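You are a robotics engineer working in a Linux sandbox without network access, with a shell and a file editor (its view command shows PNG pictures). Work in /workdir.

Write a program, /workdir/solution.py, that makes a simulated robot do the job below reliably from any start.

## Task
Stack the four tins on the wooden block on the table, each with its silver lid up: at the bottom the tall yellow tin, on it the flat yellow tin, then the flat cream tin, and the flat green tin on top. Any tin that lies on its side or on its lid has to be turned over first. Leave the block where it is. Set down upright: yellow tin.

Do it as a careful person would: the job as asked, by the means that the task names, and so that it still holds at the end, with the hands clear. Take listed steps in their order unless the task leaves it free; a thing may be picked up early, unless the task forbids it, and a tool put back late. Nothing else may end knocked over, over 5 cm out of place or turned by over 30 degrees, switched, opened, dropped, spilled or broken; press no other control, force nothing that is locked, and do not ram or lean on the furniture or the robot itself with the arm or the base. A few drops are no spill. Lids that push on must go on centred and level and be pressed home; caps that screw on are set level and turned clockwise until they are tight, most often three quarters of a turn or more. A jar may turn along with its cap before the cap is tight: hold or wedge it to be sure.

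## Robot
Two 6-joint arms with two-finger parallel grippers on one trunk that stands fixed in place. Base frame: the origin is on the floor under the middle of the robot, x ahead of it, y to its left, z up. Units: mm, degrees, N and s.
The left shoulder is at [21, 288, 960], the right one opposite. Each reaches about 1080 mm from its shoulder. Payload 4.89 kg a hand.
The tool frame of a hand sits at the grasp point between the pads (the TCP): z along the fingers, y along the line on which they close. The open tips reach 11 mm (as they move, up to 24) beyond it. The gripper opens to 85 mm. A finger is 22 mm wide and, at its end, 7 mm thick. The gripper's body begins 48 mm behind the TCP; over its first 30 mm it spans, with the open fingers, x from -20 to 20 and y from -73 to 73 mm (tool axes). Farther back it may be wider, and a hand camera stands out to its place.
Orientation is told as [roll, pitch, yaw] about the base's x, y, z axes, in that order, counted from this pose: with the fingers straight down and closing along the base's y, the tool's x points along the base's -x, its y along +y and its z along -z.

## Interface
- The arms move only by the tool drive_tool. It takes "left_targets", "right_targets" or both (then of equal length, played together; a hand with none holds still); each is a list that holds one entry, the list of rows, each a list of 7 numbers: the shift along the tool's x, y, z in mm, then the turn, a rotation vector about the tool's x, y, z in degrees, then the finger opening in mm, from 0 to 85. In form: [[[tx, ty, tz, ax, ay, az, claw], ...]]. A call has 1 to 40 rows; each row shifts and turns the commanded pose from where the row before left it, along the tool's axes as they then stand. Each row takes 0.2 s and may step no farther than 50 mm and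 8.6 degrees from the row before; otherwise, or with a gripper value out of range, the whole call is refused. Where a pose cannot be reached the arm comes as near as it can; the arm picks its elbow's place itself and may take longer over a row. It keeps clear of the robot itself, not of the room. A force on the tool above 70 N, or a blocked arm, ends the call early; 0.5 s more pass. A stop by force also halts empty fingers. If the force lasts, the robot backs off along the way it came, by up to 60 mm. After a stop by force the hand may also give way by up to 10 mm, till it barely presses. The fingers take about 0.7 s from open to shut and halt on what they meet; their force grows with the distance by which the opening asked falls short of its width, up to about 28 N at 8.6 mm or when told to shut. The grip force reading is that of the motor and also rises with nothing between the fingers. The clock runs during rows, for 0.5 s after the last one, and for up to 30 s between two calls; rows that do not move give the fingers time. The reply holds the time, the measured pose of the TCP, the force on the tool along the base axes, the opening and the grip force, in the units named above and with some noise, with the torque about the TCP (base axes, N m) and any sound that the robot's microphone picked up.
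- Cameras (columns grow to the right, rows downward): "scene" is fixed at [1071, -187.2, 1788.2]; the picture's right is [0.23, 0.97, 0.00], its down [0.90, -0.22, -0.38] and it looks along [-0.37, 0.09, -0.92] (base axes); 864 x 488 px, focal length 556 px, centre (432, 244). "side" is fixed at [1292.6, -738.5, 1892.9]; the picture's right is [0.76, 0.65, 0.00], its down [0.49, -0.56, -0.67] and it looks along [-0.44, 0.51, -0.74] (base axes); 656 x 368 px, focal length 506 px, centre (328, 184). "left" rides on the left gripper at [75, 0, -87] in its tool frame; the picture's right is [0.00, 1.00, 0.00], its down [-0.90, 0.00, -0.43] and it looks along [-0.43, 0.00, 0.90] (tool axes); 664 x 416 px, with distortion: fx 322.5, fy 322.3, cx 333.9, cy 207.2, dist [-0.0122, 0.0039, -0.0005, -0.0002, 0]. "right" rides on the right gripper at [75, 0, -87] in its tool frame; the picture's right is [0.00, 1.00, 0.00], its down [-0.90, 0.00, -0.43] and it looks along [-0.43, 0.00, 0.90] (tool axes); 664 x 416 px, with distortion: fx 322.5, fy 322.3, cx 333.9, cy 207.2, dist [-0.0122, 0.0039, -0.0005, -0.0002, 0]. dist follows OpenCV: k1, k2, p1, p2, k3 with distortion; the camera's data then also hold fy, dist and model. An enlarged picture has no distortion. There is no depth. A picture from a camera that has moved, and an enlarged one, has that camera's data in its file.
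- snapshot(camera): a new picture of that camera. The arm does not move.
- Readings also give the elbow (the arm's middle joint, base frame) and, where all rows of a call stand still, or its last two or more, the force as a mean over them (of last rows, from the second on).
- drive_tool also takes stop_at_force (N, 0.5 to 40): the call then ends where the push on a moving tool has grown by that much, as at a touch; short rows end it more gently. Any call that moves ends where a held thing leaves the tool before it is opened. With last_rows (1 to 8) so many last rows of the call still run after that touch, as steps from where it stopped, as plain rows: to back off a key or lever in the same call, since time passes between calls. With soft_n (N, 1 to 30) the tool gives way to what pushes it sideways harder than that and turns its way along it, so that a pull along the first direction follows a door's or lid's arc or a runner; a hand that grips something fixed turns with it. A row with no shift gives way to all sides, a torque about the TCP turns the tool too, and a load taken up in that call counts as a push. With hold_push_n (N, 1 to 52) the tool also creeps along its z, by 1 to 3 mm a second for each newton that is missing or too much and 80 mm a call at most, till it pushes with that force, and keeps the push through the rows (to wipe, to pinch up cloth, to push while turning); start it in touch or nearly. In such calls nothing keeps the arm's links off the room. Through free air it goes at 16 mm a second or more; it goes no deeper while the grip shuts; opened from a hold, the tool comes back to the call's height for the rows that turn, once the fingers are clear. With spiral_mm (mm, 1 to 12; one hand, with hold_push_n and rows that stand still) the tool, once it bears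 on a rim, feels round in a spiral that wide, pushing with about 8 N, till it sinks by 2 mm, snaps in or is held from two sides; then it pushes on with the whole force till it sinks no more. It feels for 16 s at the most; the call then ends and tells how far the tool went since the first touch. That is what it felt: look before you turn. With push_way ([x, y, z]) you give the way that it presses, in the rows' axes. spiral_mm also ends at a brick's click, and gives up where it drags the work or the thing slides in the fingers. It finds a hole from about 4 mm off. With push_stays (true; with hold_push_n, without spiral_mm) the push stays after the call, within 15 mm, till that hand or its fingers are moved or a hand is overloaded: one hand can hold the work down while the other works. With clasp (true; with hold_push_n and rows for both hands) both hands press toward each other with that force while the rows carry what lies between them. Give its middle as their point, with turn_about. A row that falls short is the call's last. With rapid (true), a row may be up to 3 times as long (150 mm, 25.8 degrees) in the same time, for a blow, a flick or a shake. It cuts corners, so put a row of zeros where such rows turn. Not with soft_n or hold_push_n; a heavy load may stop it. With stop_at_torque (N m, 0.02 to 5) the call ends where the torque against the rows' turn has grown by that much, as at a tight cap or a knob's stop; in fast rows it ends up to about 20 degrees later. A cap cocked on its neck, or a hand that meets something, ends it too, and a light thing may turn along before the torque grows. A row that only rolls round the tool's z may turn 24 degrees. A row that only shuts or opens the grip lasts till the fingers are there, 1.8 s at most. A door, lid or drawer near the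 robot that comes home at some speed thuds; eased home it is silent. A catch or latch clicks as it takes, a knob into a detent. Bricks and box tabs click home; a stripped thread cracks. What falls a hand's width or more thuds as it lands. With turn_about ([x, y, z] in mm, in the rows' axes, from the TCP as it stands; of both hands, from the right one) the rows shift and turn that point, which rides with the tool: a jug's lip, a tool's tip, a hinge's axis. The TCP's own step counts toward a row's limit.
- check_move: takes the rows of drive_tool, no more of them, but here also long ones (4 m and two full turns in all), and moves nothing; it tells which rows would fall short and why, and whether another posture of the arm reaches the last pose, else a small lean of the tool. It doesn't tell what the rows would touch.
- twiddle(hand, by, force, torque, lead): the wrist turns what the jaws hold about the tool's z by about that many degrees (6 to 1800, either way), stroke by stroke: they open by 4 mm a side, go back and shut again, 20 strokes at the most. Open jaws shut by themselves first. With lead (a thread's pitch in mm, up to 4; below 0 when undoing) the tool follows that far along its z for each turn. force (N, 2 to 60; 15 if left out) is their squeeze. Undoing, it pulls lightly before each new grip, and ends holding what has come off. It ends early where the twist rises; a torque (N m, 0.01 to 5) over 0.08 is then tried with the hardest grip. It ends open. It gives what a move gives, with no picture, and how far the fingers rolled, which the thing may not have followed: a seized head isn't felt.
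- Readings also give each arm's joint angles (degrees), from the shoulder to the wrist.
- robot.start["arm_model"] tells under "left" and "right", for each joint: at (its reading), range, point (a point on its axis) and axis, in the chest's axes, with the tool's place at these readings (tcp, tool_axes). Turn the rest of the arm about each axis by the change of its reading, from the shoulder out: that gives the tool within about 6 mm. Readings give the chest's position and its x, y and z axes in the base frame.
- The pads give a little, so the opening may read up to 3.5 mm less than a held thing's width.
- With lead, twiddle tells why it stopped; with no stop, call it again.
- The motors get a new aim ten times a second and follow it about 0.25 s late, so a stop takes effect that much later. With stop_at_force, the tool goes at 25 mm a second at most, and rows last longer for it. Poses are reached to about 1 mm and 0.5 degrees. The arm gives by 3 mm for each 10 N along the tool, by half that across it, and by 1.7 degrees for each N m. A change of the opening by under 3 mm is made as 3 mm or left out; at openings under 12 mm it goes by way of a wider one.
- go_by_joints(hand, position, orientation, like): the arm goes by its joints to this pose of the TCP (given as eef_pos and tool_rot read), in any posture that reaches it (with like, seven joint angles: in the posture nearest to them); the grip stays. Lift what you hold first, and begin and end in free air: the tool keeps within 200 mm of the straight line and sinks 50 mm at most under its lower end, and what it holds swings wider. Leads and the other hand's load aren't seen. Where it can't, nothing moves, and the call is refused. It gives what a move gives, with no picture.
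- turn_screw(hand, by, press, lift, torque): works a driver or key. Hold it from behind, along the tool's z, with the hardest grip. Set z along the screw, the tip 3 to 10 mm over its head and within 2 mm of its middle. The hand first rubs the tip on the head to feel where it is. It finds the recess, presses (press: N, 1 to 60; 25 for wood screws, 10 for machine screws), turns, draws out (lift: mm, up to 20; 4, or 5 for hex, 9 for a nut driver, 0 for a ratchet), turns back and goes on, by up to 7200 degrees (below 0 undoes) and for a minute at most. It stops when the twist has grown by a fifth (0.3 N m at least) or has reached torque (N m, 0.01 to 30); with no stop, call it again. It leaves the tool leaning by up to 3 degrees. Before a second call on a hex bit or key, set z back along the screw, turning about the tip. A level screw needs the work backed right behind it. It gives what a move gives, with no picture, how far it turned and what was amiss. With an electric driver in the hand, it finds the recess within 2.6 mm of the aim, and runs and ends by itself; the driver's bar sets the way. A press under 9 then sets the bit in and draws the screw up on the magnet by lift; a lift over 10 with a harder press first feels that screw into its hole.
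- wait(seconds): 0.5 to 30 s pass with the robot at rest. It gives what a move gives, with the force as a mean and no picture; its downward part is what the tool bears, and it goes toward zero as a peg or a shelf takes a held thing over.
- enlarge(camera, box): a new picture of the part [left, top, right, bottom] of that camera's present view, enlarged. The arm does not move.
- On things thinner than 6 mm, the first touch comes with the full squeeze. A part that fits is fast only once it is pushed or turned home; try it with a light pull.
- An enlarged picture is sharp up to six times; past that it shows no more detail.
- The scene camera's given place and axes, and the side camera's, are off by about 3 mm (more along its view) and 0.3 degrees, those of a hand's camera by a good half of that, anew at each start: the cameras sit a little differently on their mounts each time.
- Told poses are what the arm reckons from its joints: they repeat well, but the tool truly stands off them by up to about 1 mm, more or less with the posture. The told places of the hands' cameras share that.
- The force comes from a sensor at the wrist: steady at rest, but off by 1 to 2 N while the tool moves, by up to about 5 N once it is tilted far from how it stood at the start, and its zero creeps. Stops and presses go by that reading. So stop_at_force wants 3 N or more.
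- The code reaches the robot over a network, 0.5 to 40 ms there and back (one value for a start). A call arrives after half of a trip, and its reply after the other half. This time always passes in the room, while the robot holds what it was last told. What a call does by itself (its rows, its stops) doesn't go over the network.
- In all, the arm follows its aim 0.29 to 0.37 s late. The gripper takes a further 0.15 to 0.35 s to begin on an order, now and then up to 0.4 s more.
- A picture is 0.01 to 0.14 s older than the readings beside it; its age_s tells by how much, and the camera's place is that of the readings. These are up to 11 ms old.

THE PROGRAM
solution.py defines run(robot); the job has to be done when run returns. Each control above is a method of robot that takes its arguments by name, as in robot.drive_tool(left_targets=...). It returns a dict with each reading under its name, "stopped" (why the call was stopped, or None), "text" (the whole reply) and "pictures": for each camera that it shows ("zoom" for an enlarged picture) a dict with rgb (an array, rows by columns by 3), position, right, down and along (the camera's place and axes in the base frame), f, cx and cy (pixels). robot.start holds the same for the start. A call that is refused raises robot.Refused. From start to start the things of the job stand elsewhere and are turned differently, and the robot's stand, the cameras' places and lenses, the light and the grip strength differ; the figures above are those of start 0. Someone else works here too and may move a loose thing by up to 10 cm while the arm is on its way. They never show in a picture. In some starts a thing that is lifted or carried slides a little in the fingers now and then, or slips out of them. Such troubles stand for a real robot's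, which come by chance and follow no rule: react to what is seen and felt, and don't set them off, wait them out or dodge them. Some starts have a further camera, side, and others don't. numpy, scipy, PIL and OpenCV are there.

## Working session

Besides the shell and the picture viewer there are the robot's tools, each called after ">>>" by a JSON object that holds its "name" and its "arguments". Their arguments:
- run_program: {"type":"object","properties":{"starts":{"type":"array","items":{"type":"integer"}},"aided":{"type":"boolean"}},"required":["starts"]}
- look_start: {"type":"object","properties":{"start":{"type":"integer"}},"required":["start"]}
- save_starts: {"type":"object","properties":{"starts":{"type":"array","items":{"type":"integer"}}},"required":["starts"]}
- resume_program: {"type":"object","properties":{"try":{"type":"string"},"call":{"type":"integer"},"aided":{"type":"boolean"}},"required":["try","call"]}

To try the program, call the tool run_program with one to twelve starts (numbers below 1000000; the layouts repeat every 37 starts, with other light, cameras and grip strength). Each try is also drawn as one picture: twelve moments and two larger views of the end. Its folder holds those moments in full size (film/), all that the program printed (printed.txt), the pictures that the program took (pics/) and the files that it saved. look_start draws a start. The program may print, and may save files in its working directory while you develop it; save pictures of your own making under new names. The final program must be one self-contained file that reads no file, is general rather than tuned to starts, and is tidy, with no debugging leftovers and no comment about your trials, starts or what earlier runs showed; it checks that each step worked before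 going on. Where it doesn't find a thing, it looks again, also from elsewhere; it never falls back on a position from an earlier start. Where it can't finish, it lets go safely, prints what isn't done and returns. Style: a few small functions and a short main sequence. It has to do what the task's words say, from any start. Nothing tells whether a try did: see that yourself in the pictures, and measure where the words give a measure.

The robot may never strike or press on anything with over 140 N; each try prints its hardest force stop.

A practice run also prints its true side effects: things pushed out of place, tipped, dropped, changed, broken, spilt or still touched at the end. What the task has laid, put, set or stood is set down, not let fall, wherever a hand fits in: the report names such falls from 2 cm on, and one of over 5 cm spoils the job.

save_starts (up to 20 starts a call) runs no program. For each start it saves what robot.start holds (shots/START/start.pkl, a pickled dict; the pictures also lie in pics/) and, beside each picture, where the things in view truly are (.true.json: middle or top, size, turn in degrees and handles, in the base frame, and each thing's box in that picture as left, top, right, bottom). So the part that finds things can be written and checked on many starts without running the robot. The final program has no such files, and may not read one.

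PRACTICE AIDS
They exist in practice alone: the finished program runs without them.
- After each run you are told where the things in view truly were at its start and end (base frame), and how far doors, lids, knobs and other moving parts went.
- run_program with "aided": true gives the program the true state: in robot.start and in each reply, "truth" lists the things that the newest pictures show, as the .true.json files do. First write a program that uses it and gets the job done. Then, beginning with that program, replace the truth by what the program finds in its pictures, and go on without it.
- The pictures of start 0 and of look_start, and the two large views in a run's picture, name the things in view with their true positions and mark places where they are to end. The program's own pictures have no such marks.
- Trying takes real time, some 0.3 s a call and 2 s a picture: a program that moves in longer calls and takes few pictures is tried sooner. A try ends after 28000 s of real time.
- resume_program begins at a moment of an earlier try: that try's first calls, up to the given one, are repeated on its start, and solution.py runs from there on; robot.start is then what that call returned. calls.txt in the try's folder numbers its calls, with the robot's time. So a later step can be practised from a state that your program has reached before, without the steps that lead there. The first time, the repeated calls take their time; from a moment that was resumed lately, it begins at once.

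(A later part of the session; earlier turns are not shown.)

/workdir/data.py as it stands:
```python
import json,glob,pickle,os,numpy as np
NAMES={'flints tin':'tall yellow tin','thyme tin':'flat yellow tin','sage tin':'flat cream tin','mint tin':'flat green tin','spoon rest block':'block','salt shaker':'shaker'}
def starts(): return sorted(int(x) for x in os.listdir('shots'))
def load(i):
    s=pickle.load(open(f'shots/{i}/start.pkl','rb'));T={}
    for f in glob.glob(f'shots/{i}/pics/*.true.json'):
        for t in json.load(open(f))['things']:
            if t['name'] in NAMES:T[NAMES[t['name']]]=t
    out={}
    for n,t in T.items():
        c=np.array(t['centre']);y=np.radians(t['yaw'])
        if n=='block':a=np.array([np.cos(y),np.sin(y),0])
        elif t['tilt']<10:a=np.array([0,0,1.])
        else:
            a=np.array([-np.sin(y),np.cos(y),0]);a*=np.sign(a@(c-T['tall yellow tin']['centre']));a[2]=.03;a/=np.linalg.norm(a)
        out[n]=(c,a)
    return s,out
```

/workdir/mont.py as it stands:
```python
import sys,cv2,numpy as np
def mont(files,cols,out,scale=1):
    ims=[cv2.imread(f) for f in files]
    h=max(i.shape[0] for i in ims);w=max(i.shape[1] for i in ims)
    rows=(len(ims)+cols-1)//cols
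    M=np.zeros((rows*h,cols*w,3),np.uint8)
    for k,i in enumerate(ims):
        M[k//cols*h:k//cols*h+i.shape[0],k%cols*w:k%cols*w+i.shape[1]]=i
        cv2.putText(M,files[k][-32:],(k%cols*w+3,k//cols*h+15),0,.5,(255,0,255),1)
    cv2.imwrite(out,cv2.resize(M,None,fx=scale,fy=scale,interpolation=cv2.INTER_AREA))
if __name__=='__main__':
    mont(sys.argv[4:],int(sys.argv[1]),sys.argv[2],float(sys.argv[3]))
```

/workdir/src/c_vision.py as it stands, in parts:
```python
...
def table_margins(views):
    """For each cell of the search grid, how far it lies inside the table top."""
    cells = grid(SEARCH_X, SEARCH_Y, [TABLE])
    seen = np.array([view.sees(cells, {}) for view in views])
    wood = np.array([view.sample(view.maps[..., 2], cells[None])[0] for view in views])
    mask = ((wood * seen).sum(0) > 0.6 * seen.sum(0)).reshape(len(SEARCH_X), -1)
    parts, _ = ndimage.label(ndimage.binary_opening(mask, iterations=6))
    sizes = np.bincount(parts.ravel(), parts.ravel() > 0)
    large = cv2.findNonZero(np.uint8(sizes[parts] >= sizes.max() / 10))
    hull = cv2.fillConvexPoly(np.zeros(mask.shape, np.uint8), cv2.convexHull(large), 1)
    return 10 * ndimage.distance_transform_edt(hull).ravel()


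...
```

View /workdir/v/a.png

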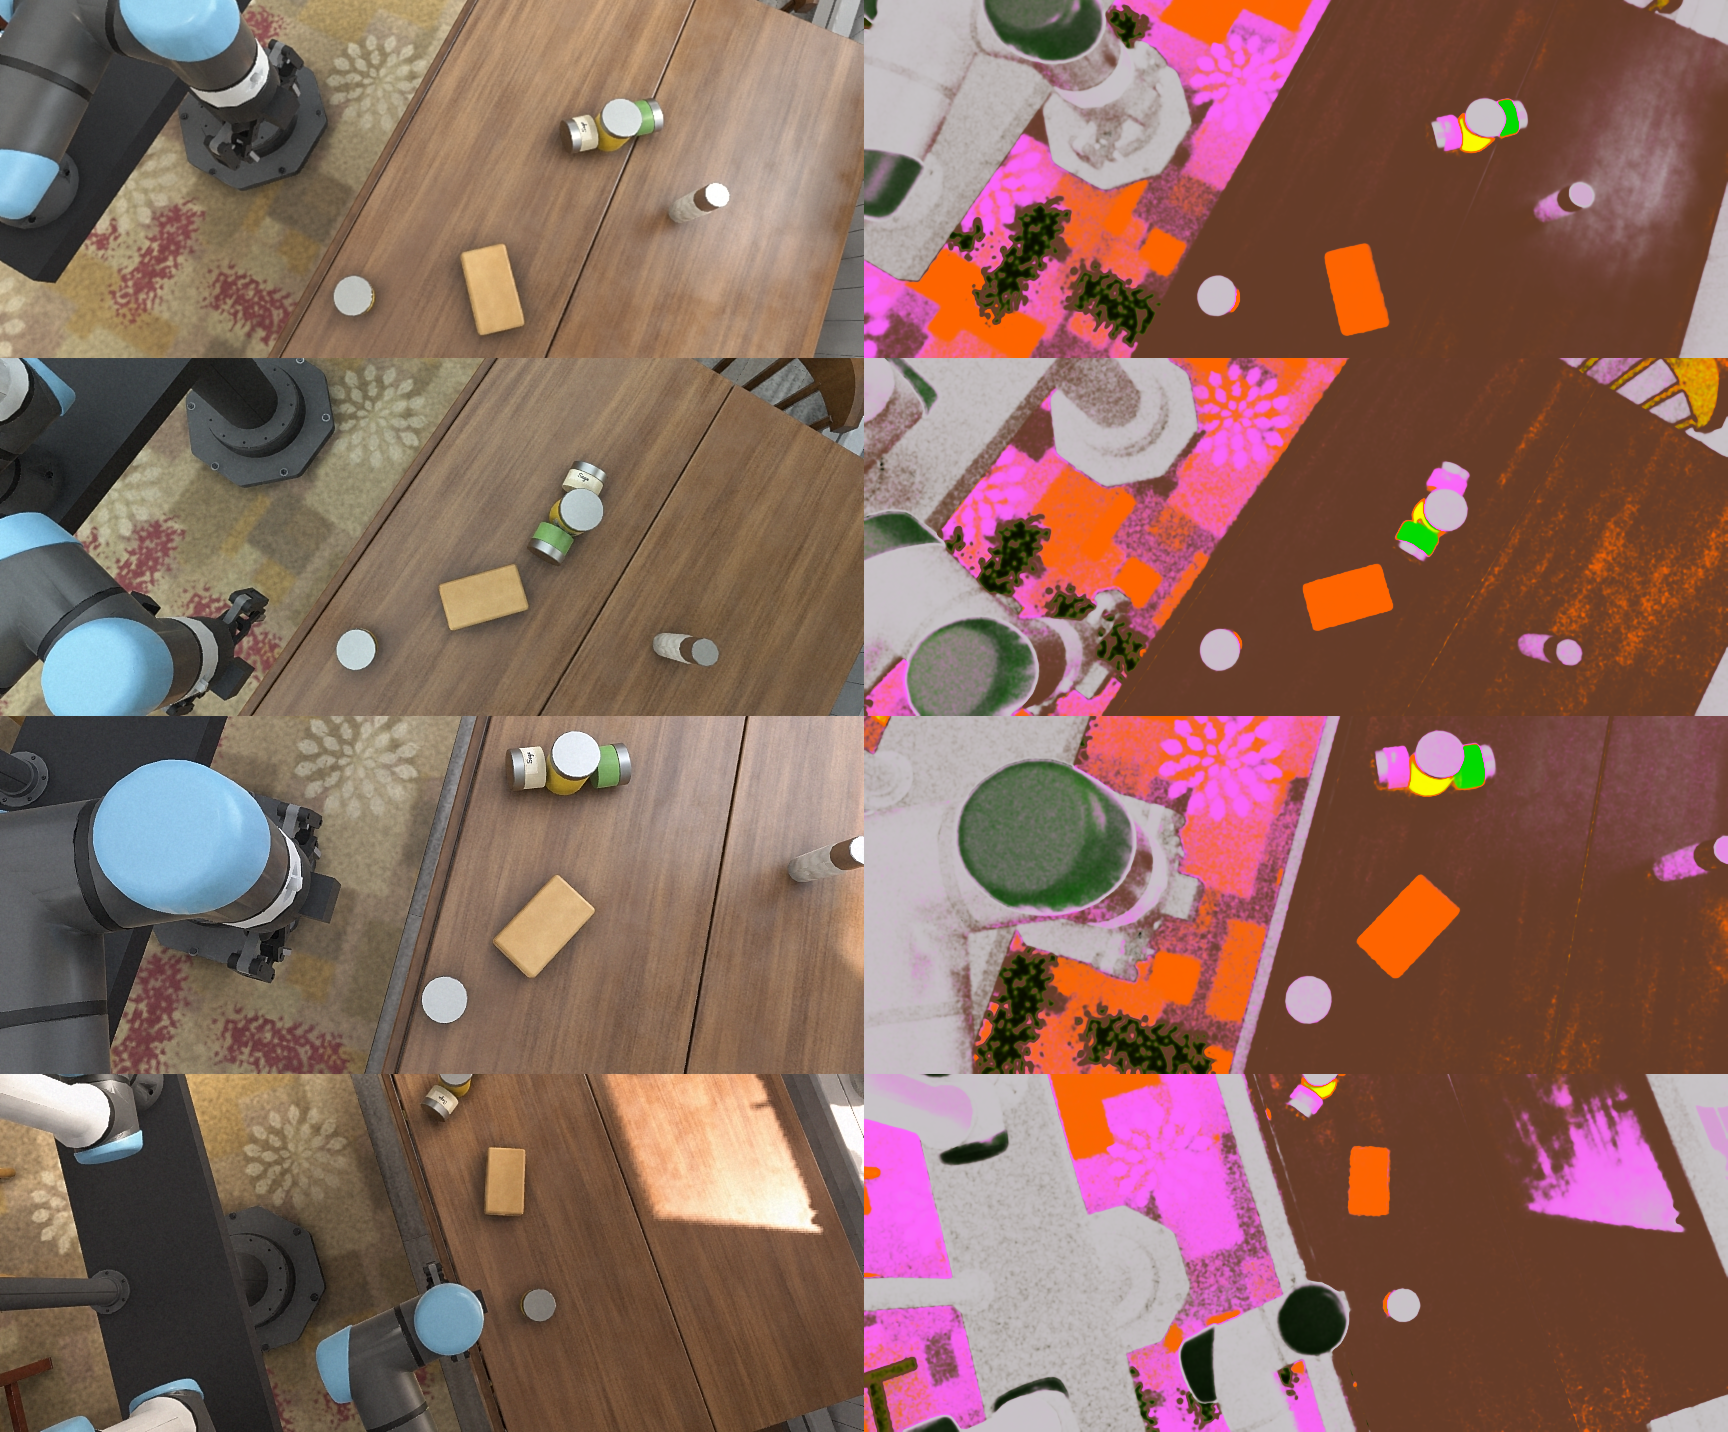

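```bash
cd /workdir && sed -i 's/ndimage.binary_opening(mask, iterations=6)/ndimage.binary_opening(ndimage.binary_fill_holes(mask), iterations=6)/' src/c_vision.py && export OMP_NUM_THREADS=1 && python3 tv.py scene,side 37006 6 379 && python3 - <<'E'
import pickle
s=pickle.load(open('shots/0/start.pkl','rb'))
print({k:v for k,v in s.items() if k not in('pictures','text','arm_model')})
print(s['arm_model'])
print(s['pictures']['left'].keys())
from data import load
import numpy as np
np.set_printoptions(precision=2,suppress=True,linewidth=200)
for i in range(20):
    s,T=load(i)
    print(i,' '.join(f"{n[5:8] if n!='block' else 'blk'}:{c[:2].round()}@{np.degrees(np.arctan2(a[1],a[0])):.0f}" for n,(c,a) in T.items()), s['left_eef_pos'],s['right_eef_pos'])
E
```

```text
 37006 x0=580 | blk q0.85  2.2   0 | yel q0.61  3.1   0 | yel q0.66  3.1   0 | cre q0.63  2.0   2 | gre q0.68  2.7   2 | q0.19 [1234.6  -89.2  840. ] 5s
     6 x0=580 | blk q0.80  1.3   0 | yel q0.71  1.8   0 | yel q0.70  0.6   0 | cre q0.66  3.0   2 | gre q0.71  1.0   2 | q0.18 [766.  644.1 840. ] 5s
   379 x0=580 | blk q0.82  2.8   1 | yel q0.57  1.7   0 | yel q0.71  3.2   0 | cre q0.58  1.4   2 | gre q0.66  1.9   2 | q0.17 [ 552.5 -317.8  840. ] 5s
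{'stopped': None, 'time_s': 0.0, 'left_eef_pos': [544.3, 136.0, 1133.7], 'left_tool_rot': [-0.2, 0.1, 0.0], 'left_wrist_force': [0.0, 0.0, 0.0], 'left_moment': [0.0, 0.0, 0.0], 'left_finger_gap': 85.1, 'left_finger_force': 0.1, 'left_joint angles': [16.5, 7.2, 0.0, 83.7, 90.8, 89.8, 16.5], 'left_elbow': [109.1, 398.0, 1382.0], 'right_eef_pos': [595.3, -278.4, 1103.8], 'right_tool_rot': [0.0, 0.0, -0.1], 'right_wrist_force': [0.0, 0.0, 0.0], 'right_moment': [0.0, 0.0, 0.0], 'right_finger_gap': 85.1, 'right_finger_force': 0.0, 'right_joint angles': [0.8, 6.3, 0.0, 89.0, 95.3, 90.0, 0.9], 'right_elbow': [107.0, -411.9, 1382.0], 'chest position': [-0.0, -0.0, 960.0], 'chest axes': [[1.0, 0.0, 0.0], [0.0, 1.0, 0.0], [0.0, 0.0, 1.0]]}
{'left': {'at': [16.5, 7.18, 0.0, 83.68, 90.83, 89.79, 16.52], 'range': [[-170.0, 170.0], [-95.0, 112.0], [0.0, 0.0], [2.0, 164.0], [-66.0, 273.0], [-170.0, 170.0], [-175.0, 175.0]], 'point': [[60.0, 420.0, 0.0], [20.8, 287.7, 0.0], [20.8, 287.7, 0.0], [108.9, 398.2, 421.7], [484.7, 286.9, 415.8], [448.7, 165.1, 415.8], [544.4, 136.4, 315.8]], 'axis': [[0.0, 0.0, -1.0], [0.284, 0.9588, 0.0], [0.0, 0.0, 0.0], [0.284, 0.9588, 0.0], [-0.284, -0.9588, 0.0], [0.9588, -0.284, -0.0004], [0.0014, 0.0033, 1.0]], 'slides': [False, False, False, False, False, False, False], 'tcp': [544.2, 135.9, 173.7], 'tool_axes': [[-1.0, -0.0003, 0.0014], [-0.0003, 1.0, -0.0033], [-0.0014, -0.0033, -1.0]]}, 'right': {'at': [0.82, 6.33, 0.0, 89.03, 95.33, 90.03, 0.88], 'range': [[-170.0, 170.0], [-95.0, 112.0], [0.0, 0.0], [2.0, 164.0], [-66.0, 273.0], [-170.0, 170.0], [-175.0, 175.0]], 'point': [[60.0, -420.0, 0.0], [58.0, -282.0, 0.0], [58.0, -282.0, 0.0], [106.8, -412.3, 422.4], [497.0, -406.8, 385.8], [495.2, -279.8, 385.8], [595.1, -278.4, 285.8]], 'axis': [[0.0, 0.0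, 1.0], [-0.0143, 0.9999, 0.0], [0.0, 0.0, 0.0], [-0.0143, 0.9999, 0.0], [0.0143, -0.9999, 0.0], [-0.9999, -0.0143, 0.0004], [-0.0004, -0.0006, -1.0]], 'slides': [False, False, False, False, False, False, False], 'tcp': [595.1, -278.5, 143.7], 'tool_axes': [[-1.0, 0.0011, 0.0004], [0.0011, 1.0, -0.0006], [-0.0004, -0.0006, -1.0]]}}
dict_keys(['position', 'right', 'down', 'along', 'f', 'cx', 'cy', 'fy', 'dist', 'model', 'age_s', 'rgb'])
0 yel:[963.  30.]@0 blk:[ 928. -300.]@-132 yel:[ 783. -358.]@0 cre:[1001.  -27.]@-76 gre:[960.  96.]@105 [544.3, 136.0, 1133.7] [595.3, -278.4, 1103.8]
1 yel:[964. 251.]@0 blk:[881. -85.]@112 yel:[ 852. -244.]@0 cre:[920. 199.]@-112 gre:[984. 313.]@67 [644.2, 392.7, 1107.3] [545.8, -128.4, 1146.4]
2 yel:[883. 203.]@0 blk:[939. -19.]@3 yel:[ 942. -258.]@0 cre:[888. 132.]@-59 gre:[865. 267.]@120 [497.6, 258.8, 1111.2] [602.1, -210.4, 1094.8]
3 yel:[798. 192.]@0 blk:[942. -33.]@-26 yel:[ 922. -269.]@0 cre:[861. 209.]@21 gre:[740. 160.]@-161 [517.6, 215.0, 1194.3] [570.9, -252.9, 1151.0]
4 yel:[906.  79.]@0 blk:[ 851. -127.]@49 yel:[ 720. -317.]@0 cre:[893. 143.]@94 gre:[899.  13.]@-87 [611.8, 201.5, 1100.4] [581.3, -283.8, 1112.3]
5 yel:[799. 187.]@0 blk:[937. -84.]@109 yel:[ 907. -224.]@0 cre:[854. 220.]@25 gre:[745. 153.]@-153 [494.2, 264.4, 1154.1] [543.9, -135.3, 1123.6]
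6 yel:[728. 217.]@0 blk:[761. -28.]@-111 yel:[ 743. -292.]@0 cre:[680. 173.]@-143 gre:[783. 252.]@38 [506.2, 241.2, 1182.4] [535.7, -163.4, 1109.2]
7 yel:[949. 161.]@0 blk:[ 872. -203.]@-50 yel:[ 666. -323.]@0 cre:[897. 123.]@-140 gre:[993. 209.]@39 [535.4, 165.9, 1158.3] [528.9, -186.3, 1187.5]
8 yel:[934. 109.]@0 blk:[ 815. -140.]@175 yel:[ 917. -236.]@0 cre:[891. 157.]@137 gre:[985.  67.]@-44 [534.8, 166.9, 1159.5] [514.0, -222.8, 1143.8]
9 yel:[951.  88.]@0 blk:[816. -87.]@-129 yel:[ 735. -276.]@0 cre:[896.  54.]@-143 gre:[1011.  117.]@37 [516.0, 219.1, 1144.1] [496.6, -259.2, 1100.2]
10 yel:[936. 130.]@0 blk:[ 830. -138.]@-174 yel:[ 794. -338.]@0 cre:[942.  65.]@-90 gre:[941. 195.]@91 [584.1, 217.1, 1140.4] [517.6, -214.9, 1181.5]
11 yel:[727. 237.]@0 blk:[747. -10.]@60 yel:[ 630. -151.]@0 cre:[664. 219.]@-158 gre:[789. 257.]@24 [594.1, 409.2, 1162.1] [468.8, -76.0, 1169.7]
12 yel:[935. 237.]@0 blk:[819. 100.]@-62 yel:[ 892. -211.]@0 cre:[875. 209.]@-167 gre:[1002.  237.]@14 [623.6, 345.0, 1090.9] [538.8, -154.5, 1160.6]
13 yel:[901. 216.]@0 blk:[711. -66.]@82 yel:[ 796. -323.]@0 cre:[835. 200.]@176 gre:[965. 203.]@-3 [518.0, 213.4, 1169.1] [576.3, -258.5, 1167.1]
14 yel:[987. 226.]@0 blk:[ 894. -110.]@8 yel:[ 752. -225.]@0 cre:[1014.  159.]@-44 gre:[938. 268.]@135 [580.5, 240.9, 1130.2] [532.0, -177.2, 1175.2]
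15 yel:[982. 260.]@0 blk:[797. -43.]@56 yel:[ 972. -283.]@0 cre:[1006.  200.]@-74 gre:[980. 327.]@107 [539.8, 251.6, 1185.8] [523.2, -200.4, 1192.9]
16 yel:[919. 178.]@0 blk:[961.  -5.]@-135 yel:[ 905. -307.]@0 cre:[925. 243.]@75 gre:[907. 115.]@-106 [510.7, 231.3, 1163.9] [504.3, -245.3, 1191.0]
17 yel:[917. 279.]@0 blk:[996.  -9.]@4 yel:[ 958. -258.]@0 cre:[977. 303.]@26 gre:[864. 241.]@-155 [645.5, 314.8, 1108.0] [563.3, -220.0, 1140.4]
18 yel:[917. 180.]@0 blk:[ 928. -188.]@-119 yel:[ 961. -370.]@0 cre:[854. 185.]@170 gre:[980. 165.]@-9 [528.0, 187.7, 1140.3] [504.8, -243.2, 1123.9]
19 yel:[927. 179.]@0 blk:[947. -63.]@-82 yel:[ 731. -229.]@0 cre:[894. 235.]@126 gre:[972. 132.]@-56 [498.8, 254.5, 1169.4] [540.8, -147.0, 1114.1]
```

```bash
cd /workdir && python3 mont.py 3 v/a.png 0.85 $(ls runs/003_start0/pics/*.png | head -14); ls runs/003_start0 runs/003_start0/pics
```

```text
runs/003_start0:
calls.txt
film
film.png
log.pkl
pics
printed.txt
solution.py

runs/003_start0/pics:
000_left.json
000_left.png
000_right.json
000_right.png
000_scene.json
000_scene.png
000_side.json
000_side.png
004_right.json
004_right.png
006_right.json
006_right.png
007_left.json
007_left.png
010_right.json
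010_right.png
012_right.json
012_right.png
016_right.json
016_right.png
019_right.json
019_right.png
024_right.json
024_right.png
026_right.json
026_right.png
028_right.json
028_right.png
031_right.json
031_right.png
036_left.json
036_left.png
038_left.json
038_left.png
```

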